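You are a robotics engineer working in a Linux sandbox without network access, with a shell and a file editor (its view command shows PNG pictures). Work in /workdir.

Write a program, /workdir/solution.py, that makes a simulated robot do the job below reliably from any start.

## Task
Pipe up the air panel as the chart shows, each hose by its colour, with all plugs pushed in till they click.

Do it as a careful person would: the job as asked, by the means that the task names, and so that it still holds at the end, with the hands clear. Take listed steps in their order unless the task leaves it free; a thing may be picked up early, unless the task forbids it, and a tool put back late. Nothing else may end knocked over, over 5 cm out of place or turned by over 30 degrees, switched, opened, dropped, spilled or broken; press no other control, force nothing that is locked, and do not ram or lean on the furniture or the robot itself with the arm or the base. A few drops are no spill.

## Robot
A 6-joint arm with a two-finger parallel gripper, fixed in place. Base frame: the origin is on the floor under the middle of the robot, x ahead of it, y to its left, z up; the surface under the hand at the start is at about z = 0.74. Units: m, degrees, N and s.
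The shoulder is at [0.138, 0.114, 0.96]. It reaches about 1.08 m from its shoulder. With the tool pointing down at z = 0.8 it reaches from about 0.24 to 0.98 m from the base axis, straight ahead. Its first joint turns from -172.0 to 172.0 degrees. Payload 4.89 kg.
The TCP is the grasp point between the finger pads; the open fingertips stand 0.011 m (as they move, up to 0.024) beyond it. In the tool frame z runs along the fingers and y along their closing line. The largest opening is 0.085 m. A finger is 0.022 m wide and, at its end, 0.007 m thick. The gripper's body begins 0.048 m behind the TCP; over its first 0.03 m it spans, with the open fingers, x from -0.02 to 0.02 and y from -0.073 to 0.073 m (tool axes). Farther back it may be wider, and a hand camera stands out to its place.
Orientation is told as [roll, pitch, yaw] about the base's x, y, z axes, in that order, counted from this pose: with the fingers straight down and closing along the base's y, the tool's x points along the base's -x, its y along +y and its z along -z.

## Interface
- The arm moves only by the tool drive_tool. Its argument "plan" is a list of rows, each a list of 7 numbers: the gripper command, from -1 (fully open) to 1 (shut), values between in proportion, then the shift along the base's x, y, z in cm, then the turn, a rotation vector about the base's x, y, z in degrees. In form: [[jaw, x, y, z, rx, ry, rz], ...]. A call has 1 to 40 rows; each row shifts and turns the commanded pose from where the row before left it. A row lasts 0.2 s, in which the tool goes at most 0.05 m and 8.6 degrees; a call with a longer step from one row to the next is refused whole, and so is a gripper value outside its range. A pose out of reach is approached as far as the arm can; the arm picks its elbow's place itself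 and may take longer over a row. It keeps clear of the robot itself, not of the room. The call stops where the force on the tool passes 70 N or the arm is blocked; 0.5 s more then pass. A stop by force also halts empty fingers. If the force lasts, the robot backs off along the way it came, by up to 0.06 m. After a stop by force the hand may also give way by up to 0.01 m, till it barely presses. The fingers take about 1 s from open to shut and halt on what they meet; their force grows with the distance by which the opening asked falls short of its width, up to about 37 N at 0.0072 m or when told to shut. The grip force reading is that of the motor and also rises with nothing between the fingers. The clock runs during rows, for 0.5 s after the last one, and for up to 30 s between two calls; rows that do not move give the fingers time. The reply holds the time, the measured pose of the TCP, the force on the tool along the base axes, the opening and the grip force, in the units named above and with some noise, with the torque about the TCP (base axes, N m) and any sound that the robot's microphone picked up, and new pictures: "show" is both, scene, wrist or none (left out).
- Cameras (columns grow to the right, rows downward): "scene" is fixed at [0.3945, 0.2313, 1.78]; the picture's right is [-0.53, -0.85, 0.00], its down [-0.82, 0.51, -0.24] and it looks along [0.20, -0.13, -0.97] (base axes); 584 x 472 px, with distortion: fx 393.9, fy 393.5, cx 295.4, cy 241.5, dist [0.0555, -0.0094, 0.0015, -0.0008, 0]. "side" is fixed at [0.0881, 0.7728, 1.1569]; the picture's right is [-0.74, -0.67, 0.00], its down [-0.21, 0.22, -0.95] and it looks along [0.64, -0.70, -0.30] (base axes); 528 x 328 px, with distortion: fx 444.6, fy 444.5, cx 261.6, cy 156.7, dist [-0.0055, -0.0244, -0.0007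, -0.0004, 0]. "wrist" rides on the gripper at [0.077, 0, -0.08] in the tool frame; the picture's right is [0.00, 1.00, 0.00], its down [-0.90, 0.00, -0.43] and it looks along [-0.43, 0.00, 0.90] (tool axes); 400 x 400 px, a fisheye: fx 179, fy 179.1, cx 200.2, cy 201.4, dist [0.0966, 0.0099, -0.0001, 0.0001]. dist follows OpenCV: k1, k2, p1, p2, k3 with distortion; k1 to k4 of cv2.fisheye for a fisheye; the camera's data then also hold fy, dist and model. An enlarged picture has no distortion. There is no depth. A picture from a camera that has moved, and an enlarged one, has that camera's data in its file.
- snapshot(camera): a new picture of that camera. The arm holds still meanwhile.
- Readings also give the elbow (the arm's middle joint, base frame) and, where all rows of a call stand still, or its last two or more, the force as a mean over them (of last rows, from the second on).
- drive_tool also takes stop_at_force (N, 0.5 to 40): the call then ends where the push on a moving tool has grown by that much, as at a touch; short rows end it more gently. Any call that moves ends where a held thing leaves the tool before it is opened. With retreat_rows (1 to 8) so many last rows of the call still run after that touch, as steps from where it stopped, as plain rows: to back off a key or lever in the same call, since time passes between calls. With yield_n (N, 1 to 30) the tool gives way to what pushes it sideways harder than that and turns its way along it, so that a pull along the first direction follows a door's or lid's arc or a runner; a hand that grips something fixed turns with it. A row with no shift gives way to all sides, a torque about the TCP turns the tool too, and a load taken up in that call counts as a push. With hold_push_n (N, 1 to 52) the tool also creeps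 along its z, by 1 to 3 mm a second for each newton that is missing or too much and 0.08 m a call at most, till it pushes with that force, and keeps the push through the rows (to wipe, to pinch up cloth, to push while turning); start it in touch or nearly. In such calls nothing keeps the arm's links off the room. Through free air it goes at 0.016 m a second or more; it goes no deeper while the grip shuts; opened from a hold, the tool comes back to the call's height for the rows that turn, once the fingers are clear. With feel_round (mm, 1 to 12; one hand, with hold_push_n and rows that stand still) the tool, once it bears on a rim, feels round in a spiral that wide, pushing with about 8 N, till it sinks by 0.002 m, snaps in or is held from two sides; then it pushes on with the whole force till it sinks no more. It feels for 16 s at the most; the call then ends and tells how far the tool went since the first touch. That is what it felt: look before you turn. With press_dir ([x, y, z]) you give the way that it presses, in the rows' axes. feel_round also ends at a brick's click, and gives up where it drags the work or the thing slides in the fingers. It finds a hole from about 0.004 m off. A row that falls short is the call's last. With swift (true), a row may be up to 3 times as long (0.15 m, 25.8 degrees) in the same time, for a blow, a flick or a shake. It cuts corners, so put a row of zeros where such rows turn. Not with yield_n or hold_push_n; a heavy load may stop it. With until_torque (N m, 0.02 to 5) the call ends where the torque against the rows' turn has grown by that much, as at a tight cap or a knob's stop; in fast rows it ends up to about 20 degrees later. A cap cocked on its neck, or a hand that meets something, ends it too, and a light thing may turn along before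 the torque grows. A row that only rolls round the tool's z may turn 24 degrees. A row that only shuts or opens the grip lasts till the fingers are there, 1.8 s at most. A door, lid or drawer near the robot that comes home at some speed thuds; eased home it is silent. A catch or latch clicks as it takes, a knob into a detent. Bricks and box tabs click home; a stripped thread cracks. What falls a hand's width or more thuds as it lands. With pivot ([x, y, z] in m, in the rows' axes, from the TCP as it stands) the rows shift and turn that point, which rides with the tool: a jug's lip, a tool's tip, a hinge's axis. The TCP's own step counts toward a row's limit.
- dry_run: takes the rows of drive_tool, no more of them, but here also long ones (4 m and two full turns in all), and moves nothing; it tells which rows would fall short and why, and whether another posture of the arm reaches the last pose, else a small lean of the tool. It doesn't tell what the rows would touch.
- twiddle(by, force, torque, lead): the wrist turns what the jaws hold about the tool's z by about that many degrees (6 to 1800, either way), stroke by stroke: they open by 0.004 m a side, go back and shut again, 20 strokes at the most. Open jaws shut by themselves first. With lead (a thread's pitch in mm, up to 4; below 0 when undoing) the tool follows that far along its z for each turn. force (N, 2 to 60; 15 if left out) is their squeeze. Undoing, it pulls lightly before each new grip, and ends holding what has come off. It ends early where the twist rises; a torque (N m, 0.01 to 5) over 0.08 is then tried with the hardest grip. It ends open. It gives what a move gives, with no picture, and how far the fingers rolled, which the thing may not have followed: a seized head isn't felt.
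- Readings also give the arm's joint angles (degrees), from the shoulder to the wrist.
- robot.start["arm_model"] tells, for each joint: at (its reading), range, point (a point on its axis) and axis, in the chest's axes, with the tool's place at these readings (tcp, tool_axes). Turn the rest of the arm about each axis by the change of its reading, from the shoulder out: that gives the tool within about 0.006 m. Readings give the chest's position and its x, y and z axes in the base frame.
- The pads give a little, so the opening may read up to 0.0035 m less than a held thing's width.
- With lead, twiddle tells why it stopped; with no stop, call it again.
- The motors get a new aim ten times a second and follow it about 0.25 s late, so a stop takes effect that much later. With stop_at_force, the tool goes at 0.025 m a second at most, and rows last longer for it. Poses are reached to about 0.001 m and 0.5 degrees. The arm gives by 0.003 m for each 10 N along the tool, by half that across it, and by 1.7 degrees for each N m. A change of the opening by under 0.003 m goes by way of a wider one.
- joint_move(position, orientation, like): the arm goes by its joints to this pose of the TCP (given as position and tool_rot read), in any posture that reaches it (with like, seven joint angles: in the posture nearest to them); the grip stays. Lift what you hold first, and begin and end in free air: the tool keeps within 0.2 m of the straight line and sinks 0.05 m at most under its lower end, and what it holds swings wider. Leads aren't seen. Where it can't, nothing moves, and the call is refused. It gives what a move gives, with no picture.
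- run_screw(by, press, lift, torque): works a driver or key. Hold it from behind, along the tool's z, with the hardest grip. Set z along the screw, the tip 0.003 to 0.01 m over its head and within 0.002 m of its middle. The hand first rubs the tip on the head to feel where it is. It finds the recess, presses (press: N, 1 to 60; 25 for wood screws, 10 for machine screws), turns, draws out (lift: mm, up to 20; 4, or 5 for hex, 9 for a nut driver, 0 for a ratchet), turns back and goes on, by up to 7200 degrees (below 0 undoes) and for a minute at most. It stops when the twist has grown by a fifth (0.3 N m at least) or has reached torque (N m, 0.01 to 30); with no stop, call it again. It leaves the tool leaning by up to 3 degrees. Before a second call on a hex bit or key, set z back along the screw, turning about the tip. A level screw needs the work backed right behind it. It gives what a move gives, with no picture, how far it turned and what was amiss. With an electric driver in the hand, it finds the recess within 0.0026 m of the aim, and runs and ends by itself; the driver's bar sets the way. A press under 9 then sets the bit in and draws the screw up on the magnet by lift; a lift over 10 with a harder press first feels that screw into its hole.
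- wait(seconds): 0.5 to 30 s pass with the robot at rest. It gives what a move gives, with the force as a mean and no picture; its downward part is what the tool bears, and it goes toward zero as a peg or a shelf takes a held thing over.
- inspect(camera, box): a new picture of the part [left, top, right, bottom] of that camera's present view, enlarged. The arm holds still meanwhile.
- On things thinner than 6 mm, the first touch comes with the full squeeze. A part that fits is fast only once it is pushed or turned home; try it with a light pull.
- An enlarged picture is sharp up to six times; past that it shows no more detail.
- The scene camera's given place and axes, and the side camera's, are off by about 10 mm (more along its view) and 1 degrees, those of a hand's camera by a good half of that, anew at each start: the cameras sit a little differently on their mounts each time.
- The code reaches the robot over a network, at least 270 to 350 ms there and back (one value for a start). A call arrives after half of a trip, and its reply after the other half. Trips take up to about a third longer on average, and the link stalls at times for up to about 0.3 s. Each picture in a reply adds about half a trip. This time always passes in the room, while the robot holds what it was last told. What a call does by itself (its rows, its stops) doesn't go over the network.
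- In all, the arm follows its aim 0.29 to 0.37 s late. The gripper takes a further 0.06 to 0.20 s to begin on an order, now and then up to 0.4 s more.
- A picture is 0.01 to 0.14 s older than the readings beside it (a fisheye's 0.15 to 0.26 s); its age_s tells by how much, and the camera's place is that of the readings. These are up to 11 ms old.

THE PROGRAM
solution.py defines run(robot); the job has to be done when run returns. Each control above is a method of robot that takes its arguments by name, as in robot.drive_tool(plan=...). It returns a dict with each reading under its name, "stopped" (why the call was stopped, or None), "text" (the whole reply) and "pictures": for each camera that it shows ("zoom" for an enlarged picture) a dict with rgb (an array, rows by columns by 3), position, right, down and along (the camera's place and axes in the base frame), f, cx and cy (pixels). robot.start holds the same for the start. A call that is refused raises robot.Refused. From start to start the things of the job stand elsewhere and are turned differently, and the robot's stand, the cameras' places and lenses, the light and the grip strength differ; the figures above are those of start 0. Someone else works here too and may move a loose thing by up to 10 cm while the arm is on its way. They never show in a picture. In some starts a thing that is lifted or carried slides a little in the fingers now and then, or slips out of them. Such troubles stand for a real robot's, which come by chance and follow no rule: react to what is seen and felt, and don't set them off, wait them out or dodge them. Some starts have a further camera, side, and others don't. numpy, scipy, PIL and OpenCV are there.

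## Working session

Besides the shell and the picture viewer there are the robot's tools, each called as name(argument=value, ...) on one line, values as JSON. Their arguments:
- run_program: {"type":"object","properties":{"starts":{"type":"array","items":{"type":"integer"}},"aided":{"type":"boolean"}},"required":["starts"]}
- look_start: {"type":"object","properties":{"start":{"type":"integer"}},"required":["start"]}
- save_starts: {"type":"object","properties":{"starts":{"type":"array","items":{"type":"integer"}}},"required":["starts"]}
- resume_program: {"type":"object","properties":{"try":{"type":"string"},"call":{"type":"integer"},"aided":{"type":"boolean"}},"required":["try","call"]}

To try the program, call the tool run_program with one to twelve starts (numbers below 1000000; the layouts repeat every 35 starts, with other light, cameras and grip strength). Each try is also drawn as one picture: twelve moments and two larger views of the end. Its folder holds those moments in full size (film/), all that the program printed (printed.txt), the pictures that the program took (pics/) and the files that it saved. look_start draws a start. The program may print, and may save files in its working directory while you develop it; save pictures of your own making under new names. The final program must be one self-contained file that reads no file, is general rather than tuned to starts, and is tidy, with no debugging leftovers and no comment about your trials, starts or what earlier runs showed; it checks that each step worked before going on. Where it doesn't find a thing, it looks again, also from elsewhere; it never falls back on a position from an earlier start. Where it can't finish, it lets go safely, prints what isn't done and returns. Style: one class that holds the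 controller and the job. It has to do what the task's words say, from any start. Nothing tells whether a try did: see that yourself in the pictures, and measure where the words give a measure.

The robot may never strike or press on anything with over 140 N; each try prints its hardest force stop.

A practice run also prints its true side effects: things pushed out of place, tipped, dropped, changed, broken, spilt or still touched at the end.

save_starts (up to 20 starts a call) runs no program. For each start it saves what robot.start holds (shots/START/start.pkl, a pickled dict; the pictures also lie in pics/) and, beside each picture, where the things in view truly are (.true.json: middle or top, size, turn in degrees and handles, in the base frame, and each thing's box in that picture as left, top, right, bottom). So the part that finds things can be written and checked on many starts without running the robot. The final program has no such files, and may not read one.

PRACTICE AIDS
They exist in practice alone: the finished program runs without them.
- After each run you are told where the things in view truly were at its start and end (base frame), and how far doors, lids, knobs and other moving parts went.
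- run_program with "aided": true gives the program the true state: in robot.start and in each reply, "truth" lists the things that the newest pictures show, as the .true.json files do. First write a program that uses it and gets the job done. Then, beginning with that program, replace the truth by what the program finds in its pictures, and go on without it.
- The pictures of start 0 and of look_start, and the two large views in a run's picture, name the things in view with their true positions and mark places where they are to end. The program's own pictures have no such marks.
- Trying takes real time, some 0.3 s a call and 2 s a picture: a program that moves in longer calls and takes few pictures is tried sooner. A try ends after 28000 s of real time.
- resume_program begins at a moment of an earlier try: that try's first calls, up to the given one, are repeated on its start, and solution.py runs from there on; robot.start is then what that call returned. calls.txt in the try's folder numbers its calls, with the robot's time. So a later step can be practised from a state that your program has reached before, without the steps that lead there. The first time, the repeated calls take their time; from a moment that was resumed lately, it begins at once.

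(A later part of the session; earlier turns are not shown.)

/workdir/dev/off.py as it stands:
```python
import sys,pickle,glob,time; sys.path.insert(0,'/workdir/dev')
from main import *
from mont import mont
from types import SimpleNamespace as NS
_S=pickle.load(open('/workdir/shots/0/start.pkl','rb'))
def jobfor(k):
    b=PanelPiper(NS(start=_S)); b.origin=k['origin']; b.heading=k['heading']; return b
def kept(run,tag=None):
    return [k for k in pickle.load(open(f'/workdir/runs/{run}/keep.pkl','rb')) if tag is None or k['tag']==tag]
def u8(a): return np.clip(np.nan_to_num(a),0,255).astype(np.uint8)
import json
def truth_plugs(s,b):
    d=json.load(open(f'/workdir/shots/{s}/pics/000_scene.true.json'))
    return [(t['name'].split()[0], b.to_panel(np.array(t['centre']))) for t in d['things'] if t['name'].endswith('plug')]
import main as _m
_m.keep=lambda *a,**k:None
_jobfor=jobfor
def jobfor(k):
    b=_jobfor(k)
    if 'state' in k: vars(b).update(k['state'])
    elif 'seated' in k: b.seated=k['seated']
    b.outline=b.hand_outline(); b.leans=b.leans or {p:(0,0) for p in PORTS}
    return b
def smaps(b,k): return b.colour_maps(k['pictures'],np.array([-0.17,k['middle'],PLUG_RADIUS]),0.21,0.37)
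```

```bash
cd /workdir; sed -n 760,1080p dev/main.py; cat dev/harness.py
```

```text
        index, spot, heading, grip = hold
        self.mishaps.append(spot)
        close = self.look_closely(spot + PLUG_RADIUS * Z, heading)
        aside = np.arange(-0.01, 0.0101, 0.0005)
        spots = spot + np.outer(aside, self.spin(heading) @ Y)
        shown = self.patch(close, close[end.plug.colour], spots[:, :2], heading, (-6, 6), (-2, 2)).mean(axis=-1)
        if shown.max() < 0.4:
            return
        places = [spots[np.argmax(shown - 30 * abs(aside))]]
        self.take(self.holding_pose(places[0], heading, grip), HOSE_OPENING)
        if self.holds(0.0005, 0.008):
            # A plug that may lie under a hose is drawn out before it is lifted.
            behind = places[0] + 0.05 * self.spin(end.way.headings[index]) @ X
            if (self.clutter(maps, end.plug.centre, end.plug.heading, (-26, 30), (9, 13)) > 0.02
                    and behind[0] > TABLE_EDGE + 0.02 and self.hand_fits(self.holding_pose(behind, heading, grip))):
                places.append(behind)
            route = [place + 0.004 * Z for place in places] + [places[-1] + 0.03 * Z, goal + 0.03 * Z, goal + 0.004 * Z]
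            if self.move(*(self.holding_pose(place, heading, grip) for place in route), step=0.01, stop_at_force=5):
                self.note_move(end.plug, end.plug.centre + goal - spot)
        self.let_go()

    # ----------------------------------------------------------- plugging in

    def lean_for(self, port):
        """The least (pitch, roll) at which the arm reaches a port with room to spare."""
        side = 1 if self.to_base(self.mouth(port))[1] > 0 else -1
        for pitch, roll in ((0, 0), (0, 15), (0, 28), (-10, 28), (-18, 32)):
            grip = Grip(0, 0.004, pitch, side * roll)
            if self.reaches(self.holding_pose(self.mouth(port), 0, grip), 0.005):
                break
        return pitch, side * roll

    def peek(self, tag, grip, **data):  #DEV
        centre = self.tcp() + self.rotation(self.measured_angles() - self.heading * Z) @ [0, 0, FINGERTIP - grip.depth]  #DEV
        tool = self.rotation(self.measured_angles() - self.heading * Z)  #DEV
        picture = self.look([centre + tool @ [a, b, 0] for a in (-0.05, 0.03) for b in (-0.02, 0.02)])  #DEV
        keep(tag, self, pictures=[picture], grip=tuple(grip), tcp=self.tcp(), tool=tool, truth=self.robot.truth, **data)  #DEV

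    def plug_in(self, port, grip):
        """Pushes the plug in the hand into a port; True once it has clicked."""
        def pose(back, up=0.0):
            return self.holding_pose(self.mouth(port) - back * X + up * Z, 0, grip)

        for up in (0, 0.0035, -0.0035):
            ready = pose(NOSE + 0.012, up)
            self.move(ready, step=0.005, stop_at_force=17)
            self.peek('hand', grip, port=port, up=up)  #DEV
            if not self.holds_plug():
                return False
            trim = (ready[0] - self.tcp()) * [0, 1, 1]
            self.move(*((pose(back, up)[0] + trim, ready[1]) for back in (NOSE + 0.008, COLLAR - 0.009)),
                      step=0.002, stop_at_force=17)
            if "snap" in str(self.reply.get("heard")):
                self.seated.add(port)
                return True
        self.move(pose(0.06, 0.01), step=0.01)
        return False

    def set_down(self, place, heading, grip):
        """Lays the plug in the hand, if there still is one, on the table and lets go."""
        pose = self.holding_pose(place, heading, grip)
        if self.holds_plug():
            print("put back")  #DEV
            here, angles = self.present_pose()
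            above = self.withdrawn(pose, CARRY_HEIGHT - place[2])
            self.move((np.r_[min(here[0], -0.06), here[1], above[0][2]], angles), above, pose,
                      step=0.005, stop_at_force=6)
        self.let_go()

    def free_spot(self, maps, port, grip):
        """The roomiest place in front of a port at which the hand can lay a plug down; or None."""
        spots = self.grid(np.array([-0.11, PORTS[port], PLUG_RADIUS + 0.002]), X, Y, 0.04, 0.03, 0.01).reshape(-1, 3)
        room = self.sample(maps, ndimage.distance_transform_edt(maps["things"] < 0.5), spots[:, :2])
        return next((spot for spot in spots[np.argsort(-room)] if self.hand_fits(self.holding_pose(spot, 0, grip))), None)

    def connect(self, maps, close, plug, grip, port):
        """Takes a plug to a port; where it does not go in, lays it down again."""
        heading = self.wrist_heading(plug.centre, plug.heading)
        self.take(self.holding_pose(plug.centre, heading, grip), PLUG_OPENING)
        if not self.holds_plug():
            self.let_go()
            return
        grip = self.grip_as_taken(plug.centre, heading, grip)
        self.peek('grasp', grip, port=port)  #DEV
        # A plug whose nose lies under a hose is drawn out before it is lifted.
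        places = [plug.centre + 0.002 * Z]
        behind = places[0] - 0.035 * self.spin(heading) @ X
        if (self.clutter(close, plug.centre, heading, (10, 36), (9, 15)) > 0.02 and behind[0] > TABLE_EDGE + 0.015
                and self.hand_fits(self.holding_pose(behind, heading, grip))):
            print("retreat")  #DEV
            places.append(behind)
        route = [self.holding_pose(place, heading, grip) for place in places]
        route.append(self.withdrawn(route[-1], CARRY_HEIGHT - PLUG_RADIUS))
        leaning = grip._replace(roll=self.leans[port][1])
        route += [self.holding_pose(self.mouth(port) - back * X + up * Z, 0, leaning)
                  for back, up in ((0.08, CARRY_HEIGHT - PORT_HEIGHT), (0.055, 0.008))]
        if not self.move(*route, step=0.02, stop_at_force=6):
            self.set_down(places[-1], heading, grip)
        elif self.plug_in(port, leaning):
            self.note_move(plug, self.mouth(port) - COLLAR * X)
            self.let_go()
        elif (spot := self.free_spot(maps, port, grip)) is None:
            self.set_down(places[-1], heading, grip)
        else:
            self.note_move(plug, spot)
            self.set_down(spot, 0, grip)

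    def advance(self, maps, end, port, crowded):
        """Takes a plug to its port or, if it has none yet or offers no hold, into the open."""
        plug = end.plug
        if port and plug.score and self.mishaps_at(plug.centre) % 3 < 2:
            close = self.look_closely(plug.centre, plug.heading)
            seen = self.fit_plug(close, self.layers(close, plug.colour), plug.colour, plug.centre,
                                 plug.heading + np.arange(-14, 15, 2), 0.009)
            print("hover", np.round(seen.centre - plug.centre, 4), seen.heading - plug.heading, round(seen.score, 2))  #DEV
            if seen.score < 0.7:
                print("unseen")  #DEV
                self.mishaps.append(plug.centre)
                return
            grip = self.plan_grip(close, seen, self.leans[port][0], crowded)
            print("grip", grip)  #DEV
            if grip:
                self.connect(maps, close, seen, grip, port)
                return
        self.clear_plug(maps, end, 0.09 if port else 0.16)

    def take_from_port(self, port, gap):
        """Shuts the fingers on the plug in a port; gives the grip."""
        grip = Grip(-0.002, 0.006, *self.leans[port])
        self.mishaps.append(self.mouth(port))
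        self.take(self.holding_pose(self.mouth(port) - (COLLAR + gap) * X, 0, grip), PLUG_OPENING)
        return grip

    def press_home(self, port, gap):
        """Pushes a plug that has been drawn some way out of its port back in."""
        grip = self.take_from_port(port, gap)
        if self.holds_plug():
            self.move(self.holding_pose(self.mouth(port) - (COLLAR - 0.009) * X, 0, grip), step=0.002, stop_at_force=17)
        elif gap > 0.004:
            self.seated.remove(port)
        self.let_go()

    def unplug(self, maps, port):
        """Draws the plug out of a port and lays it on the table."""
        grip = self.take_from_port(port, 0)
        spot = self.free_spot(maps, port, grip._replace(roll=0))
        out = self.holding_pose(self.mouth(port) - 0.055 * X, 0, grip)
        if spot is not None and self.holds_plug() and self.move(out, step=0.003, stop_at_force=20):
            self.seated.remove(port)
            self.set_down(spot, 0, grip._replace(roll=0))
        else:
            self.let_go()

    # --------------------------------------------------------------- the job

    def survey(self, middle):
        """Pictures of one half of the table."""
        self.place_camera(np.array([-0.19, middle, 0.38]), [0, 0, 0])
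        pictures = [self.look(self.grid(np.array([-0.14, middle + side, 0.0]), X, Y, 0.18, 0.18, 0.18))
                    for side in (-0.175, 0.175)]
        keep('survey', self, pictures=pictures, middle=middle)  #DEV
        return pictures

    def seat_gap(self, pictures, port):
        """How far the plug in a port stands out of it, by the two ends of its sleeve."""
        mix, front = SLEEVES[COLOURS[port]]
        grid = self.grid(self.mouth(port) + [-0.025, 0, 0.006], -X, Y, 0.025, 0.003, 0.00025)
        shade = np.log(np.nan_to_num(self.rectify(pictures, grid)).mean(axis=1) + 10) @ mix
        slope = ndimage.gaussian_filter1d(shade, 3, order=1)
        gaps = np.arange(-0.003, 0.012, 0.00025)
        rise, fall = (np.interp(gaps + back, -grid[:, 0, 0], slope) for back in (front, front + SLEEVE_LENGTH))
        return gaps[np.argmax(rise - fall)]

    def check_seats(self, pictures, middle, ports):
        """Strikes off the ports whose plug has come out, and notes the gaps of those that are not fully home."""
        maps = self.colour_maps(pictures, np.array([-0.03, middle, PORT_HEIGHT]), 0.04, 0.37)
        for port in self.seated.intersection(ports):
            gap = self.seat_gap(pictures, port)
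            centre = self.mouth(port)[:2] - (COLLAR + gap) * X[:2]
            shown = np.mean([self.patch(maps, maps[COLOURS[port]], centre, 0, (-6, 0), side)
                             for side in ((-5, -3), (3, 5))])
            self.gaps.pop(port, None)
            if shown < 0.3:
                print("seat lost", port, round(shown, 2), round(gap, 4))  #DEV
                self.seated.remove(port)
            elif gap > 0.0016:
                print("seat gap", port, round(shown, 2), round(gap, 4))  #DEV
                self.gaps[port] = gap

    @staticmethod
    def misplaced(colour, ports, partners):
        """The fewest ports whose plugs must come out, for hoses that join these ends to fit the chart."""
        hoses = [(ports[end], ports[partner]) for end, partner in enumerate(partners) if end < partner]
        return min(([port for hose, route in zip(hoses, routes) for port in hose if port and port not in route]
                    for routes in permutations(CHART[colour])), key=len)

    def loose_ends(self, maps, colour):
        """The loose ends of the hoses of a colour; also notes the ports that plainly hold a wrong hose.

        The goals of each end are the ports that it may surely go to, and whether its hose would then loop.
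        """
        ends, ports, ways = self.find_ends(maps, colour)
        print(colour, [(port or np.round(p.centre[:2], 3).tolist(), round(p.heading), round(p.score, 2)) for p, port in zip(ends, ports)])  #DEV
        if not ends:
            return []
        loose = [end for end, port in enumerate(ports) if not port]
        free = [port for hose in CHART[colour] for port in hose if port not in ports]
        # A hose that is loose at both ends goes to its cylinder first, and to its valve after.
        first = [port for port in free if MATES[port] in free and not port.isdigit()]
        pairings = self.pair_up(ends, ways)
        readings = []
        for doubt, partners in pairings:
            wanted = [MATES.get(ports[partner]) for partner in partners]
            if not self.misplaced(colour, ports, partners):
                readings.append((doubt, partners, {(end, port) for end in loose for port in free
                                                   if port == wanted[end] or not wanted[end] and port in first}))
        print("ways", [(round(c), w) for c, w in pairings], len(readings))  #DEV
        least, partners, _ = readings[0]
        self.astray[colour] = self.misplaced(colour, ports, pairings[0][1]) if least > pairings[0][0] + 25 else []
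        sure = set.intersection(*(moves for doubt, _, moves in readings if doubt < least + 8))
        found = []
        for end in loose:
            plug, partner = ends[end], partners[end]
            way = ways[end][partner]
            if ways[partner][end].cost < way.cost:
                way = Way(0, ways[partner][end].points[::-1], ways[partner][end].headings[::-1] + 180)
            bend = way.headings[-1] - way.headings[0] + plug.heading - ends[partner].heading
            goals = {port: not ports[partner] and (bend > 0) != (PORTS[port] > PORTS[MATES[port]])
                     for other, port in sure if other == end}
            found.append(LooseEnd(plug, way, ends[partner].centre if ports[partner] else None, goals))
        return found

    def in_the_way(self, port, plug):
        """Whether the hose from a port would come to arch over a plug."""
        hose = CHART[COLOURS[port]][0]
        closes_bow = COLOURS[port] in ("red", "white") and self.seated.intersection(hose)
        places = [PORTS.get(end, AIR_OUTLET[1]) for end in (hose if closes_bow else [port])]
        return plug.centre[0] > -0.135 and min(places) - 0.028 < plug.centre[1] < max(places) + 0.028

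    def choose_step(self, maps, ends, due, in_vain):
        """The best next step: a loose end, and the port to take it to or None to move it into the open."""
        steps = []
        for end in ends:
            mishaps = self.mishaps_at(end.plug.centre)
            clearing = 0.2 + 0.25 * in_vain + mishaps
            if end.plug.centre[0] < TABLE_EDGE + 0.028:
                steps.append((clearing - 2, end, None))
            if not end.goals:
                steps.append((clearing + 12, end, None))
            for port in set(end.goals).intersection(due):
                # The hose nearer to the panel takes the inner ports.
                nearness = 1 - end.plug.centre[0] / TABLE_EDGE
                rank = due.index(port) + 0.6 * end.goals[port] + 0.55 * (
                    nearness if port in ("STOP OUT", "LIFT DOWN") else 1 - nearness)
                for other in ends:
                    if other is not end and self.in_the_way(port, other.plug):
                        steps.append((rank + 3.9 + 0.25 * in_vain + self.mishaps_at(other.plug.centre), other, None))
                        rank += 4.5
                ready = mishaps < 2 and self.plan_grip(maps, end.plug, self.leans[port][0])
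                steps.append((rank + (mishaps if ready else clearing), end, port))
        return min(steps, key=lambda step: step[0], default=(0, None, None))[1:]

    def work_on(self, half, due):
        """Fills the ports of one half that are due; True if a first look shows them all rightly filled."""
        in_vain = 0
        for count in range(20):
            middle = half.middle + (0, 0.07, -0.07)[in_vain // 2 % 3]
            pictures = self.survey(middle)
            self.check_seats(pictures, middle, half.ports)
            mendable = [port for port in half.ports if self.mishaps_at(self.mouth(port)) < 4]
            if proud := [port for port in mendable if port in self.gaps]:
                for port in proud:
                    self.press_home(port, self.gaps.pop(port))
                continue
            maps = self.colour_maps(pictures, np.array([-0.17, middle, PLUG_RADIUS]), 0.21, 0.37)
            colours = {COLOURS[port] for port in half.ports if port not in self.seated or len(CHART[COLOURS[port]]) > 1}
            ends = [end for colour in sorted(colours) for end in self.loose_ends(maps, colour)]
            if wrong := [port for port in mendable if port in self.astray.get(COLOURS[port], [])]:
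                print("seat wrong", wrong)  #DEV
                self.unplug(maps, wrong[0])
                continue
            if self.seated.issuperset(due):
                return count == 0
            end, port = self.choose_step(maps, ends, due, in_vain)
            print("-->", end and end.plug, port)  #DEV
            if end:
                self.advance(maps, end, port, crowded=in_vain > 0)
            in_vain = 0 if port in self.seated else in_vain + 1
            if end and in_vain:
                self.mishaps.append(end.plug.centre)
            if in_vain == 7:
                break
        return False

    def fill_ports(self):
        """Works through the stages; True once a last look at both halves shows every plug in its port."""
        return any(self.work_on(half, due) and self.seated.issuperset(PORTS) for half, due in STAGES)

    def pipe_up(self):
        """Does the job, and tells what is left undone."""
        checked = False
        try:
            self.set_opening(PLUG_OPENING)
            if self.find_panel():
                self.leans = {port: self.lean_for(port) for port in PORTS}
                checked = self.fill_ports()
            else:
                print("The panel was not found.")
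        except self.robot.Refused as refusal:
            print(f"A call was refused: {refusal}")
            here, angles = self.present_pose()
            if self.jaw > 0.99:
                self.move((np.r_[here[:2], FINGERTIP], angles), step=0.005, stop_at_force=6)
            self.let_go()
        faulty = set(self.gaps).union(*self.astray.values())
        missing = [port for port in PORTS if port not in self.seated or port in faulty]
        if missing:
            print(f"Not done: the right hose is not fully home in {', '.join(missing)}.")
        else:
            print("All hoses are plugged in." if checked else "Not done: the last check of the plugs.")


# ---- development harness
import copy as _copy, base64 as _b64, pickle as _pickle, traceback as _tb, builtins as _bi
_LOG = open('log.txt', 'w'); KEEP = []
def print(*a, **k):
    _bi.print(*a, file=_LOG, flush=True)
    if a and isinstance(a[0], str) and a[0].startswith(('Not', 'All', 'DONE')): _bi.print(*a)
def keep(tag, job, **data):
    KEEP.append(dict(tag=tag, origin=job.origin.copy(), heading=job.heading, call=job.robot.n, truths=list(job.robot.truths), state=_copy.deepcopy({k: v for k, v in vars(job).items() if k not in ('robot', 'reply', 'lens')}), **data))
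class _Logged:
    def __init__(s, robot): s._r = robot; s.start = robot.start; s.Refused = robot.Refused; s.n = 0; s.truth = None; s.truths = []
    def __getattr__(s, name):
        def call(**kw):
            r = getattr(s._r, name)(**kw); s.n += 1; s.truth = r.get('truth'); s.truths = (s.truths + [s.truth])[-2:]
            if name == 'drive_tool':
                extra = [l for l in r['text'].split('\n') if not l.startswith(('t:','position','tool_rot','force:','torque','opening','grip_force','joint','elbow','chest','mean','hardest','stops so'))]
                print(f"   #{s.n} t{r['t']} n{len(kw['plan'])} p{r['position']} r{r['tool_rot']} F{r['force']} o{r['opening']} e{r['joint angles'][3]}", str(extra or '')[:200])
            elif name != 'dry_run' or 'short' in r['text']: print(f"   #{s.n} {name}", r['text'][:110] if name == 'dry_run' else '')
            return r
        return call
def run(robot):
    if 'RESUME' in globals():
        job = PanelPiper.__new__(PanelPiper); vars(job).update(_pickle.loads(_b64.b64decode(RESUME)))
        job.lens['rgb'] = np.zeros(job.lens['rgb'], np.uint8)
        job.robot = _Logged(robot); job.reply = robot.start; job.adopt_pose()
    else: job = PanelPiper(_Logged(robot))
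    job.robot.job = job
    try: develop(job)
    except Exception:
        print(_tb.format_exc()); _bi.print(_tb.format_exc()[-600:])
    finally: _pickle.dump(KEEP, open('keep.pkl', 'wb'))
```

run_program(starts=[105,106,107], aided=true)

```text
start 105: the program ran to its end; ended at 898 s after 326 calls; force stops 0; side effects: none; picture: runs/024_start105/film.png
truly, at the start (base frame, m): black air hose middle [0.699, 0.522, 0.746]; black hose plug middle [0.647, 0.402, 0.747], turned 149.0 degrees; black hose plug middle [0.702, 0.39, 0.747], turned -9.0 degrees; black air hose middle [0.685, 0.45, 0.743]; black hose plug middle [0.66, 0.313, 0.747], turned -3.0 degrees; black hose plug middle [0.717, 0.315, 0.747], turned 7.0 degrees; blue air hose middle [0.727, -0.117, 0.742]; blue hose plug middle [0.658, 0.003, 0.747], turned 5.0 degrees; blue hose plug middle [0.712, 0.021, 0.747], turned -132.0 degrees; white air hose middle [0.584, 0.051, 0.743]; white hose plug middle [0.539, 0.126, 0.747], turned -41.0 degrees; white hose plug middle [0.594, 0.138, 0.747], turned -107.0 degrees; blue air hose middle [0.732, -0.26, 0.743]; blue hose plug middle [0.672, -0.136, 0.747], turned -161.0 degrees; blue hose plug middle [0.726, -0.121, 0.747], turned -174.0 degrees; red air hose middle [0.704, 0.239, 0.746]
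truly, at the end (base frame, m): black air hose middle [0.652, 0.275, 0.758]; black hose plug middle [0.774, 0.183, 0.78], turned 96.0 degrees; black hose plug middle [0.774, 0.395, 0.78], turned -105.0 degrees; black air hose middle [0.685, 0.306, 0.767]; black hose plug middle [0.774, 0.47, 0.78], turned 90.0 degrees; black hose plug middle [0.774, 0.141, 0.78], turned 90.0 degrees; blue air hose middle [0.678, -0.074, 0.758]; blue hose plug middle [0.774, 0.099, 0.78], turned 102.0 degrees; blue hose plug middle [0.774, -0.245, 0.78], turned 90.0 degrees; white air hose middle [0.696, -0.006, 0.767]; white hose plug middle [0.774, 0.057, 0.78], turned 92.0 degrees; white hose plug middle [0.774, -0.065, 0.78], turned 96.0 degrees; blue air hose middle [0.644, -0.056, 0.757]; blue hose plug middle [0.774, 0.015, 0.78], turned 95.0 degrees; blue hose plug middle [0.774, -0.14, 0.78], turned 65.0 degrees; red air hose middle [0.719, 0.262, 0.76]
All hoses are plugged in.

start 106: the program ran to its end; ended at 1629 s after 647 calls; force stops 0; side effects: none; picture: runs/024_start106/film.png
truly, at the start (base frame, m): black air hose middle [0.568, 0.541, 0.742]; black hose plug middle [0.536, 0.407, 0.747], turned 6.0 degrees; black hose plug middle [0.592, 0.405, 0.747], turned 8.0 degrees; black air hose middle [0.657, 0.54, 0.742]; black hose plug middle [0.629, 0.405, 0.747], turned 7.0 degrees; black hose plug middle [0.685, 0.404, 0.747], turned 10.0 degrees; blue air hose middle [0.505, -0.045, 0.737]; blue hose plug middle [0.548, 0.087, 0.747], turned 149.0 degrees; blue hose plug middle [0.596, 0.058, 0.747], turned 149.0 degrees; white air hose middle [0.629, 0.169, 0.743]; white hose plug middle [0.596, 0.227, 0.747], turned 13.0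 degrees; white hose plug middle [0.642, 0.259, 0.747], turned -136.0 degrees; blue air hose middle [0.702, 0.023, 0.742]; blue hose plug middle [0.65, 0.152, 0.747], turned 7.0 degrees; blue hose plug middle [0.705, 0.162, 0.747], turned -155.0 degrees; red air hose middle [0.722, 0.382, 0.746]
truly, at the end (base frame, m): black air hose middle [0.649, 0.439, 0.757]; black hose plug middle [0.774, 0.333, 0.78], turned -92.0 degrees; black hose plug middle [0.774, 0.545, 0.78], turned 128.0 degrees; black air hose middle [0.697, 0.455, 0.763]; black hose plug middle [0.774, 0.62, 0.78], turned -87.0 degrees; black hose plug middle [0.774, 0.291, 0.78], turned 63.0 degrees; blue air hose middle [0.668, 0.057, 0.767]; blue hose plug middle [0.772, -0.094, 0.78], turned -98.0 degrees; blue hose plug middle [0.773, 0.164, 0.78], turned 83.0 degrees; white air hose middle [0.704, 0.159, 0.759]; white hose plug middle [0.774, 0.207, 0.78], turned 91.0 degrees; white hose plug middle [0.773, 0.085, 0.779], turned 142.0 degrees; blue air hose middle [0.681, 0.09, 0.757]; blue hose plug middle [0.774, 0.249, 0.78], turned -89.0 degrees; blue hose plug middle [0.774, 0.01, 0.78], turned 90.0 degrees; red air hose middle [0.719, 0.412, 0.756]
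Not done: the right hose is not fully home in LIFT DOWN.

start 107: the program ran to its end; ended at 2096 s after 857 calls; force stops 0; side effects: none; picture: runs/024_start107/film.png
truly, at the start (base frame, m): black air hose middle [0.608, 0.493, 0.743]; black hose plug middle [0.55, 0.369, 0.747], turned -14.0 degrees; black hose plug middle [0.604, 0.354, 0.747], turned -14.0 degrees; black air hose middle [0.653, 0.583, 0.743]; black hose plug middle [0.655, 0.446, 0.748], turned -55.0 degrees; black hose plug middle [0.709, 0.455, 0.747], turned 18.0 degrees; blue air hose middle [0.629, -0.013, 0.742]; blue hose plug middle [0.615, 0.121, 0.747], turned -155.0 degrees; blue hose plug middle [0.67, 0.122, 0.747], turned -175.0 degrees; white air hose middle [0.58, 0.154, 0.743]; white hose plug middle [0.544, 0.23, 0.747], turned -36.0 degrees; white hose plug middle [0.599, 0.241, 0.747], turned -145.0 degrees; blue air hose middle [0.738, -0.145, 0.742]; blue hose plug middle [0.668, -0.026, 0.747], turned -150.0 degrees; blue hose plug middle [0.721, -0.008, 0.747], turned -152.0 degrees; red air hose middle [0.706, 0.338, 0.746]
truly, at the end (base frame, m): black air hose middle [0.652, 0.389, 0.754]; black hose plug middle [0.774, 0.283, 0.78], turned 92.0 degrees; black hose plug middle [0.774, 0.495, 0.78], turned 94.0 degrees; black air hose middle [0.695, 0.403, 0.764]; black hose plug middle [0.774, 0.569, 0.78], turned -89.0 degrees; black hose plug middle [0.774, 0.241, 0.78], turned 97.0 degrees; blue air hose middle [0.661, 0.036, 0.759]; blue hose plug middle [0.774, -0.04, 0.781], turned 6.0 degrees; blue hose plug middle [0.774, 0.115, 0.78], turned -103.0 degrees; white air hose middle [0.698, 0.1, 0.762]; white hose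 plug middle [0.774, 0.157, 0.78], turned 92.0 degrees; white hose plug middle [0.774, 0.035, 0.78], turned -95.0 degrees; blue air hose middle [0.707, 0.026, 0.769]; blue hose plug middle [0.773, -0.145, 0.781], turned -69.0 degrees; blue hose plug middle [0.774, 0.198, 0.78], turned -87.0 degrees; red air hose middle [0.719, 0.361, 0.756]
All hoses are plugged in.
```

```bash
cd /workdir/dev; cat an.py; python3 an.py 024; cat lg.sh; grep -n "seat wrong" ../runs/024_*/log.txt
```

```text
# an.py PREFIX : one line per run of events; lower case = tug etc.
import sys,glob,re
for d in sorted(sum((glob.glob(f'/workdir/runs/{p}*') for p in sys.argv[1:]),[])):
    ev=[]; call=0
    for l in open(d+'/log.txt'):
        m=re.match(r'   #(\d+)',l)
        if m:
            call=int(m.group(1))
            h=re.search(r"heard: ([^']*)'",l)
            if h and h.group(1)!='snap': ev.append(f'!{h.group(1)}@{call}')
            for w,t in (('leant','!LEANT'),('left the tool','!slip'),('out of reach','!reach'),('blocked','!BLOCK')):
                if w in l: ev.append(f'{t}@{call}')
            if 'stopped in row' in l and not h and 'as much as was asked' in l: ev.append(f'stop@{call}')
        elif l.startswith('-->'):
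            m=re.search(r"colour='(\w+)'.*\)\) (.*)|--> (None)|colour='(\w+)'.*\) (.*)",l); port=l.rsplit(') ',1)[-1].strip()
            ev.append('|'+(port.replace('STOP ','').replace('LIFT ','') if port!='None' and 'colour' in l else '('+(re.search(r"colour='(\w+)'",l).group(1) if 'colour' in l else 'none')+')'))
        elif l.startswith('tug'): ev.append(f'tug{l.split()[1]}@{call}')
        elif l.startswith(('unseen','clutter','put back','seat','Not','Trace','A call')): ev.append(l.strip()[:40].replace(' ','_')+f'@{call}')
    print(d[14:],' '.join(ev).replace(' |','|'))
024_start105 |IN tug2@22|(black) tug2@34|IN|OUT seat_wrong_['STOP_IN']@78 !pop@83 put_back@83|IN|P|DOWN|UP|VAC|5 tug2@174|5 stop@191|3 seat_wrong_['LIFT_UP',_'LIFT_DOWN']@218 !pop@223 put_back@223 seat_wrong_['LIFT_DOWN']@229 !pop@234 put_back@234|UP|DOWN|4|1|2
024_start106 |IN|OUT seat_wrong_['STOP_IN']@52 !pop@57 put_back@57|IN|P|UP|DOWN tug3@116 stop@121|DOWN|VAC|4|5|3 seat_wrong_['LIFT_UP',_'LIFT_DOWN']@206 !pop@211 put_back@211|UP tug9@217|UP tug15@229 stop@236|UP tug21@241 stop@248|UP tug26@253 stop@260 seat_gap_LIFT_DOWN_0.87_0.002@265 stop@270|UP tug19@275 stop@282|UP tug27@287 stop@294|UP tug32@299 stop@306|1|2 seat_gap_LIFT_DOWN_0.9_0.002@346 stop@351|UP tug33@356 stop@363 seat_gap_LIFT_DOWN_0.87_0.0018@368 stop@373|UP tug14@378 stop@385|UP tug28@390 stop@397|UP tug38@402 stop@409 seat_gap_LIFT_DOWN_0.82_0.0025@414 stop@419|UP tug23@424 stop@431 seat_gap_LIFT_DOWN_0.99_0.0018@436|UP tug18@436 stop@443 seat_gap_LIFT_DOWN_1.0_0.0025@448|UP tug39@448 !pop@455 seat_lost_LIFT_DOWN_0.0_-0.003@463|UP tug11@463|UP tug2@475 stop@482|UP tug3@487|DOWN clutter_0.11@501|UP tug7@515 stop@522 seat_gap_5_0.99_0.003@527 seat_gap_5_1.0_0.0033@534 stop@539|UP tug5@544 stop@549 seat_gap_VAC_0.95_0.0023@554 stop@559|UP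 tug19@564 stop@571|UP tug35@576 stop@583 seat_gap_LIFT_DOWN_0.86_0.0025@588|UP tug11@588 stop@595 !pop@598 seat_gap_LIFT_DOWN_0.81_0.0025@600 seat_lost_3_0.0_-0.003@600|(blue) tug7@600 seat_gap_LIFT_DOWN_0.85_0.0025@612|UP seat_gap_LIFT_DOWN_0.92_0.0023@628|3 seat_gap_LIFT_DOWN_0.98_0.002@644 Not_done:_the_right_hose_is_not_fully_ho@647
024_start107 |IN|OUT seat_wrong_['STOP_IN']@52 !pop@57 put_back@57|IN|P|DOWN|VAC|4|(blue) tug2@146|UP|5|3 tug3@190 stop@197|3 tug7@202 stop@209 seat_gap_LIFT_UP_1.0_0.0018@214 stop@219|3 tug2@224|3 tug11@229 stop@236 seat_gap_LIFT_UP_1.0_0.0023@241 stop@246|3 tug13@251 stop@258 seat_gap_LIFT_UP_1.0_0.002@263 stop@268|3 tug15@273 stop@280 seat_gap_LIFT_UP_0.99_0.0028@285 stop@290|3 tug4@295 stop@300 stop@302|1|2 tug2@325|2 tug4@339 stop@344 seat_gap_STOP_IN_0.99_0.0018@349 stop@354|2 tug12@361 stop@366|2 tug15@371|2 clutter_0.2@385|3 tug20@402 stop@409 seat_gap_LIFT_UP_1.0_0.0063@414|3 tug21@414 !pop@421 seat_lost_LIFT_UP_0.0_0.002@426|UP|3 tug3@442 stop@449|3 tug27@454 stop@461 seat_gap_LIFT_UP_1.0_0.004@466|3 tug7@466 !pop@473 seat_gap_LIFT_UP_0.96_0.0118@478|3 tug31@480 seat_lost_LIFT_UP_0.0_0.0033@492|UP|3 tug17@508 stop@515 seat_gap_LIFT_UP_1.0_0.0035@520|3 tug30@520 stop@527 seat_gap_LIFT_UP_0.96_0.0043@532|3 tug3@532 !pop@539 seat_lost_LIFT_UP_0.0_-0.003@544|UP tug5@544|UP|3 tug36@572 stop@579|3 tug24@584 stop@591 seat_gap_LIFT_UP_0.97_0.003@596|3 tug38@596 stop@603 seat_gap_LIFT_UP_0.99_0.0035@608|3 tug10@608 stop@615 seat_gap_LIFT_UP_1.0_0.0048@620|3 tug24@620 !pop@627 seat_gap_LIFT_UP_0.56_0.0113@632|3 tug41@632 seat_lost_LIFT_UP_0.0_-0.003@644|UP seat_gap_STOP_IN_0.99_0.0018@660 stop@665|3 tug27@673 stop@680 seat_gap_LIFT_UP_0.93_0.0023@685|3 tug35@685 stop@692 seat_gap_LIFT_UP_0.96_0.0025@697|3 tug22@697 stop@704 seat_gap_LIFT_UP_0.94_0.0033@709|3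 tug38@709 stop@716 seat_gap_LIFT_UP_0.96_0.0045@721|3 tug12@721 stop@728 seat_gap_LIFT_UP_1.0_0.0033@733|3 unseen@735 seat_gap_LIFT_UP_1.0_0.0033@738|3 tug3@738 seat_gap_LIFT_UP_0.99_0.0033@753|3 tug34@753 !pop@760 seat_gap_LIFT_UP_0.59_0.0118@765|3 clutter_0.14@767 stop@776 seat_gap_LIFT_UP_0.59_0.0118@784 seat_wrong_['LIFT_DOWN',_'5']@784 !pop@789 put_back@789 seat_gap_LIFT_UP_0.91_0.0118@795 seat_wrong_['5']@795 !pop@800 put_back@800 seat_gap_LIFT_UP_0.85_0.0118@806|DOWN seat_gap_LIFT_UP_0.89_0.0118@822|5 seat_lost_LIFT_UP_0.0_0.0023@838|UP
#!/bin/bash
# compact log: decisions + calls that stopped / heard (clean snaps, hovers and plug lists hidden unless $3)
grep -vE "^   d |^   #[0-9]+ (inspect|dry_run|t.* e[0-9.]+ $)" /workdir/runs/$1/log.txt | grep -vE "${3:-^(black|blue|white|red|ways|hover|calib)|^grip Grip|heard: snap}" | sed -e 's/np.float64(\([^)]*\))/\1/g' -e 's/Plug(colour=//; s/centre=array//; s/, score=/ s/; s/heading=//; s/, *0.007\]/]/' -e 's/the force on the tool changed by as much.*/force/' -e 's/\(\.[0-9]\{3\}\)[0-9]*/\1/g' -e 's/ r\[[^]]*\]//; s/ e[0-9.]* / /' | cut -c1-${2:-150}
../runs/024_start105/log.txt:148:seat wrong ['STOP IN']
../runs/024_start105/log.txt:417:seat wrong ['LIFT UP', 'LIFT DOWN']
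../runs/024_start105/log.txt:440:seat wrong ['LIFT DOWN']
../runs/024_start106/log.txt:95:seat wrong ['STOP IN']
../runs/024_start106/log.txt:383:seat wrong ['LIFT UP', 'LIFT DOWN']
../runs/024_start107/log.txt:95:seat wrong ['STOP IN']
../runs/024_start107/log.txt:1420:seat wrong ['LIFT DOWN', '5']
../runs/024_start107/log.txt:1442:seat wrong ['5']
```

```bash
cd /workdir/dev; cat sv.py; python3 sv.py 024_start107 survey 183 190 202 214 229 251 | tail -3; ./lg.sh 024_start107 170 '^(calib|white|red)|^grip Grip|heard: snap' | sed -n 35,110p
```

```text
# sv.py run tag [call numbers (nearest at or after)] : montage of kept pictures; RUN:call picks another run
from off import *
run,tag=sys.argv[1:3]; ks=kept(run,tag)
if len(sys.argv)>3:
    pick=[]
    for a in sys.argv[3:]:
        if ':' in a: run,a=a.split(':'); ks=kept(run,tag)
        pick.append((run,ks[int(a[1:])] if a[0]=='i' else next((k for k in ks if k['call']>=int(a)),ks[-1])))
else: pick=[(run,k) for k in ks]
out=[]
for run,k in pick:
    b=jobfor(k)
    if tag=='survey':
        g=b.grid(np.array([-0.14,k['middle'],0.007]),-X,-Y,0.17,0.3,0.001 if len(pick)<=4 else 0.0012 if len(pick)<=9 else 0.0016); im=u8(b.rectify(k['pictures'],g))
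    else: im=cv2.resize(k['pictures'][0]['rgb'],(300,300))
    im=np.ascontiguousarray(im); cv2.putText(im,f"{run[9:]}#{k['call']} {k.get('port','')}",(5,im.shape[0]-8),0,0.5,(255,255,0),1); out.append(im)
mont(out,(2 if len(pick)<=4 else 3 if len(pick)<=9 else 4) if tag=='survey' else 5,out=f'/tmp/{tag}.png')
ways [(0, [2, 3, 0, 1]), (20, [1, 0, 3, 2]), (20, [3, 2, 1, 0])] 3
ways [(0, [1, 0])] 1
--> 'white', ([-0.187, -0.086]), 100.0 snp.float32(1.006)) VAC
hover [ 0.    -0.002  0.   ] 2.0 1.03
blue [('LIFT DOWN', 0, 1.0), ([-0.117, -0.357], 106, np.float32(1.06)), ([-0.154, -0.213], 80, np.float32(1.06)), ([-0.064, -0.338], 108, np.float32(1.02))]
ways [(0, [1, 0, 3, 2]), (20, [2, 3, 0, 1]), (20, [3, 2, 1, 0])] 3
ways [(0, [1, 0])] 1
--> 'white', ([-0.193, -0.142]), 116.0 snp.float32(1.022)) 4
hover [ 0.001 -0.003  0.   ] 0.0 1.06
blue [('LIFT DOWN', 0, 1.0), ([-0.117, -0.356], 108, np.float32(1.06)), ([-0.154, -0.213], 78, np.float32(1.06)), ([-0.064, -0.338], 108, np.float32(1.02))]
ways [(0, [1, 0, 3, 2]), (20, [2, 3, 0, 1]), (20, [3, 2, 1, 0])] 3
--> 'blue', ([-0.117, -0.356]), 108.0 snp.float32(1.058)) None
tug 2 [-0.107 -0.385  0.   ] -72 (0, 0) -> [-0.147 -0.385] plug to [-0.157 -0.356] 0.065
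blue [('LIFT DOWN', 0, 1.0), ([-0.157, -0.356], 108, np.float32(1.06)), ([-0.151, -0.213], 78, np.float32(1.05)), ([-0.064, -0.337], 108, np.float32(1.02))]
ways [(0, [3, 2, 1, 0]), (20, [2, 3, 0, 1]), (20, [1, 0, 3, 2])] 3
--> 'blue', ([-0.151, -0.213]), 78.0 snp.float32(1.047)) LIFT UP
hover [-0.001 -0.002  0.   ] -2.0 1.05
blue [('LIFT DOWN', 0, 1.0), ('LIFT UP', 0, 1.0), ([-0.064, -0.338], 108, np.float32(1.04)), ([-0.156, -0.36], 106, np.float32(0.9))]
ways [(0, [2, 3, 0, 1]), (20, [1, 0, 3, 2]), (20, [3, 2, 1, 0])] 2
--> 'blue', ([-0.156, -0.36 ]), 106.0 snp.float32(0.899)) 5
hover [-0.001  0.006  0.   ] 4.0 0.94
blue [('LIFT DOWN', 0, 1.0), ('5', 0, 1.0), ('LIFT UP', 0, 1.0), ([-0.023, -0.373], -6, 0.0)]
ways [(0, [3, 2, 1, 0]), (20, [2, 3, 0, 1]), (20, [1, 0, 3, 2])] 1
--> 'blue', ([-0.023, -0.372,  0.007     ]), -6.0 s0.0) 3
tug 3 [-0.058 -0.369  0.   ] -6 (0, 0) -> [-0.128 -0.399] plug to [-0.093 -0.403] 0.062
   #197 t535.6 n19 p[0.727, -0.039, 0.768] F[2.9, 0.8, -1.1] o0.002 ["stopped in row 3: force
blue [('LIFT DOWN', 0, 1.0), ('5', 0, 1.0), ('LIFT UP', 0, 1.0), ([-0.026, -0.374], -6, 0.0)]
ways [(0, [3, 2, 1, 0]), (20, [2, 3, 0, 1]), (20, [1, 0, 3, 2])] 1
--> 'blue', ([-0.025, -0.374,  0.007     ]), -6.0 s0.0) 3
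tug 7 [-0.072 -0.369  0.   ] -6 (0, 0) -> [-0.142 -0.389] plug to [-0.096 -0.394] 0.063
   #209 t563.0 n18 p[0.713, -0.039, 0.767] F[1.1, 0.4, -0.5] o0.002 ["stopped in row 3: force
seat gap LIFT UP 1.0 0.001
   #219 t582.3 n8 p[0.765, -0.040, 0.798] F[0.1, 0.1, 0.1] o0.013 ["stopped in row 6: force
blue [('LIFT DOWN', 0, 1.0), ('5', 0, 1.0), ('LIFT UP', 0, 1.0), ([-0.016, -0.381], -6, 0.0)]
ways [(0, [3, 2, 1, 0]), (20, [2, 3, 0, 1]), (20, [1, 0, 3, 2])] 1
--> 'blue', ([-0.015, -0.380,  0.007     ]), -6.0 s0.0) 3
tug 2 [-0.046 -0.378  0.   ] -6 (-22, 0) -> [-0.126 -0.408] plug to [-0.096 -0.411] 0.061
blue [('LIFT DOWN', 0, 1.0), ('5', 0, 1.0), ('LIFT UP', 0, 1.0), ([-0.018, -0.381], -6, 0.0)]
ways [(0, [3, 2, 1, 0]), (20, [2, 3, 0, 1]), (20, [1, 0, 3, 2])] 1
--> 'blue', ([-0.017, -0.380,  0.007     ]), -6.0 s0.0) 3
tug 11 [-0.084 -0.374  0.   ] -6 (0, 0) -> [-0.154 -0.384] plug to [-0.087 -0.389] 0.062
   #236 t623.5 n18 p[0.701, -0.039, 0.769] F[0.5, 0.0, -0.6] o0.001 ["stopped in row 3: force
seat gap LIFT UP 1.0 0.002
   #246 t642.6 n8 p[0.764, -0.039, 0.800] F[-0.4, -3.7, -0.9] o0.013 ["stopped in row 5: force
blue [('LIFT DOWN', 0, 1.0), ('5', 0, 1.0), ('LIFT UP', 0, 1.0), ([-0.021, -0.363], 1, 0.0)]
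ways [(0, [3, 2, 1, 0]), (20, [2, 3, 0, 1]), (20, [1, 0, 3, 2])] 1
--> 'blue', ([-0.021, -0.363,  0.007     ]), 1.0 s0.0) 3
tug 13 [-0.092 -0.363  0.   ] -2 (0, 0) -> [-0.162 -0.383] plug to [-0.091 -0.381] 0.063
   #258 t669.5 n18 p[0.691, -0.038, 0.768] F[0.1, 0.4, 0.1] o0.002 ["stopped in row 3: force
seat gap LIFT UP 1.0 0.002
   #268 t688.3 n8 p[0.763, -0.039, 0.798] F[-0.3, -2.2, 0.2] o0.013 ["stopped in row 5: force
blue [('LIFT DOWN', 0, 1.0), ('5', 0, 1.0), ('LIFT UP', 0, 1.0), ([-0.023, -0.364], -1, 0.0)]
ways [(0, [3, 2, 1, 0]), (20, [2, 3, 0, 1]), (20, [1, 0, 3, 2])] 1
--> 'blue', ([-0.022, -0.364,  0.007     ]), -1.0 s0.0) 3
tug 15 [-0.106 -0.363  0.   ] -1 (0, 0) -> [-0.176 -0.383] plug to [-0.093 -0.381] 0.063
   #280 t715.5 n18 p[0.677, -0.037, 0.768] F[0.4, 1.1, -0.2] o0.001 ["stopped in row 3: force
seat gap LIFT UP 0.99 0.002
   #290 t734.5 n8 p[0.765, -0.040, 0.799] F[-1.5, 1.1, 1.8] o0.013 ["stopped in row 5: force
blue [('LIFT DOWN', 0, 1.0), ('5', 0, 1.0), ('LIFT UP', 0, 1.0), ([-0.018, -0.37], -2, 0.0)]
ways [(0, [3, 2, 1, 0]), (20, [2, 3, 0, 1]), (20, [1, 0, 3, 2])] 1
--> 'blue', ([-0.018, -0.370,  0.007     ]), -2.0 s0.0) 3
tug 4 [-0.057 -0.369  0.   ] -2 (0, 0) -> [-0.127 -0.409] plug to [-0.088 -0.41 ] 0.062
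   #300 t757.5 n17 p[0.729, -0.042, 0.764] F[-0.2, 0.8, 0.5] o0.010 ["stopped in row 17: force
   #302 t760.8 n19 p[0.727, -0.041, 0.767] F[1.6, 0.4, -1.2] o0.002 ["stopped in row 3: force
black [('STOP OUT', 0, 1.0), ('STOP IN', 0, 1.0), ([-0.233, 0.033], -86, np.float32(1.01)), ([-0.076, 0.124], -48, np.float32(0.98))]
ways [(0, [3, 2, 1, 0]), (35, [1, 0, 3, 2]), (43, [2, 3, 0, 1])] 2
--> 'black', ([-0.233,  0.033]), -86.0 snp.float32(1.012)) 1
hover [0.001 0.002 0.   ] -2.0 1.03
black [('STOP OUT', 0, 1.0), ('STOP IN', 0, 1.0), ('1', 0, 1.0), ([-0.015, 0.128], -24, np.float32(0.89))]
ways [(0, [3, 2, 1, 0]), (29, [1, 0, 3, 2]), (31, [2, 3, 0, 1])] 1
--> 'black', ([-0.015,  0.128]), -24.0 snp.float32(0.888)) 2
hover [-0.001  0.     0.   ] -4.0 1.04
grip None
tug 2 [-0.043  0.141  0.   ] -24 (0, 20) -> [-0.123  0.141] plug to [-0.095  0.128] 0.062
black [('STOP OUT', 0, 1.0), ('STOP IN', 0, 1.0), ('1', 0, 1.0), ([-0.017, 0.148], -18, np.float32(0.94))]
ways [(0, [3, 2, 1, 0]), (28, [1, 0, 3, 2]), (31, [2, 3, 0, 1])] 1
```

View /tmp/survey.png

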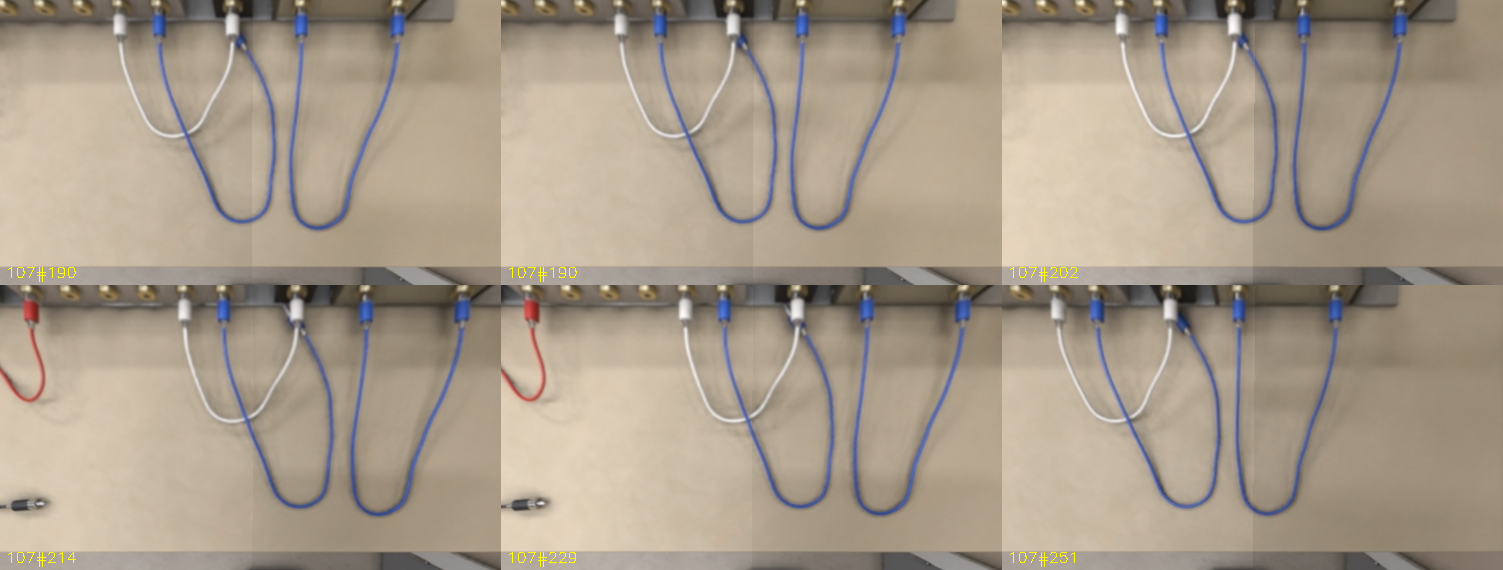

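```bash
cd /workdir/dev; python3 sv.py 024_start106 survey 200 212 225 237 253 275 463 487 515 | tail -3; ./lg.sh 024_start106 170 '^(calib|white|red)|^grip Grip|heard: snap' | sed -n 52,90p
```

```text
blue [('LIFT DOWN', 0, 1.0), ('LIFT UP', 0, 1.0), ([-0.195, -0.305], 90, np.float32(1.06)), ([-0.14, -0.244], 64, np.float32(1.04))]
ways [(0, [3, 2, 1, 0]), (20, [2, 3, 0, 1]), (20, [1, 0, 3, 2])] 2
ways [(0, [1, 0])] 1
--> 'white', ([-0.185, -0.144]), 138.0 snp.float32(0.922)) 4
hover [ 0.    -0.001  0.   ] 2.0 0.97
blue [('LIFT DOWN', 0, 1.0), ('LIFT UP', 0, 1.0), ([-0.195, -0.304], 90, np.float32(1.06)), ([-0.141, -0.244], 62, np.float32(1.05))]
ways [(0, [3, 2, 1, 0]), (20, [2, 3, 0, 1]), (20, [1, 0, 3, 2])] 2
--> 'blue', ([-0.195, -0.304]), 90.0 snp.float32(1.063)) 5
hover [0.001 0.001 0.   ] 0.0 1.03
blue [('LIFT DOWN', 0, 1.0), ('5', 0, 1.0), ('LIFT UP', 0, 1.0), ([-0.14, -0.244], 64, np.float32(1.04))]
ways [(0, [3, 2, 1, 0]), (20, [1, 0, 3, 2]), (20, [2, 3, 0, 1])] 1
--> 'blue', ([-0.14 , -0.244]), 64.0 snp.float32(1.043)) 3
hover [0.    0.001 0.   ] -2.0 1.04
blue [('3', 0, 1.0), ('LIFT DOWN', 0, 1.0), ('5', 0, 1.0), ('LIFT UP', 0, 1.0)]
ways [(0, [3, 2, 1, 0]), (56, [1, 0, 3, 2]), (70, [2, 3, 0, 1])] 1
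seat wrong ['LIFT UP', 'LIFT DOWN']
   #211 t569.2 n15 p[0.729, 0.009, 0.797] F[0.4, 0.6, -0.1] o0.013 ['heard: pop']
put back
blue [('3', 0, 1.0), ('LIFT DOWN', 0, 1.0), ('5', 0, 1.0), ([-0.146, -0.273], -229, 0.0)]
ways [(3, [3, 2, 1, 0]), (27, [1, 0, 3, 2]), (34, [2, 3, 0, 1])] 1
--> 'blue', ([-0.145, -0.272,  0.007     ]), -229.0 s0.0) LIFT UP
tug 9 [-0.098 -0.297  0.   ] 18 (0, 0) -> [-0.138 -0.287] plug to [-0.185 -0.262] 0.063
blue [('3', 0, 1.0), ('LIFT DOWN', 0, 1.0), ('5', 0, 1.0), ([0.029, -0.474], 380, 0.0)]
ways [(24, [1, 0, 3, 2]), (31, [3, 2, 1, 0]), (42, [2, 3, 0, 1])] 1
--> 'blue', ([ 0.029 , -0.474,  0.007     ]), 380.0 s0.0) LIFT UP
tug 15 [-0.051 -0.479  0.   ] -20 (-12, 0) -> [-0.171 -0.499] plug to [-0.091 -0.493] 0.058
   #236 t639.4 n23 p[0.731, -0.089, 0.770] F[0.5, 0.5, -1.4] o0.002 ["stopped in row 3: force
blue [('3', 0, 1.0), ('LIFT DOWN', 0, 1.0), ('5', 0, 1.0), ([0.028, -0.484], 376, 0.0)]
ways [(22, [1, 0, 3, 2]), (37, [3, 2, 1, 0]), (51, [2, 3, 0, 1])] 1
--> 'blue', ([ 0.028, -0.484,  0.007     ]), 376.0 s0.0) LIFT UP
tug 21 [-0.071 -0.469  0.   ] -41 (0, 0) -> [-0.191 -0.469] plug to [-0.091 -0.48 ] 0.058
   #248 t673.2 n25 p[0.721, -0.085, 0.766] F[4.0, 0.3, -0.2] o0.002 ["stopped in row 3: force
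blue [('3', 0, 1.0), ('LIFT DOWN', 0, 1.0), ('5', 0, 1.0), ([0.034, -0.488], 372, 0.0)]
ways [(20, [1, 0, 3, 2]), (43, [3, 2, 1, 0]), (59, [2, 3, 0, 1])] 1
--> 'blue', ([ 0.033, -0.487,  0.007     ]), 372.0 s0.0) LIFT UP
tug 26 [-0.076 -0.456  0.   ] -48 (0, 0) -> [-0.206 -0.456] plug to [-0.094 -0.477] 0.057
   #260 t700.9 n26 p[0.711, -0.074, 0.769] F[3.4, -1.6, -0.3] o0.001 ["stopped in row 3: force
seat gap LIFT DOWN 0.87 0.002
   #270 t719.7 n8 p[0.765, -0.095, 0.797] F[0.0, -0.6, 2.8] o0.013 ["stopped in row 6: force
```

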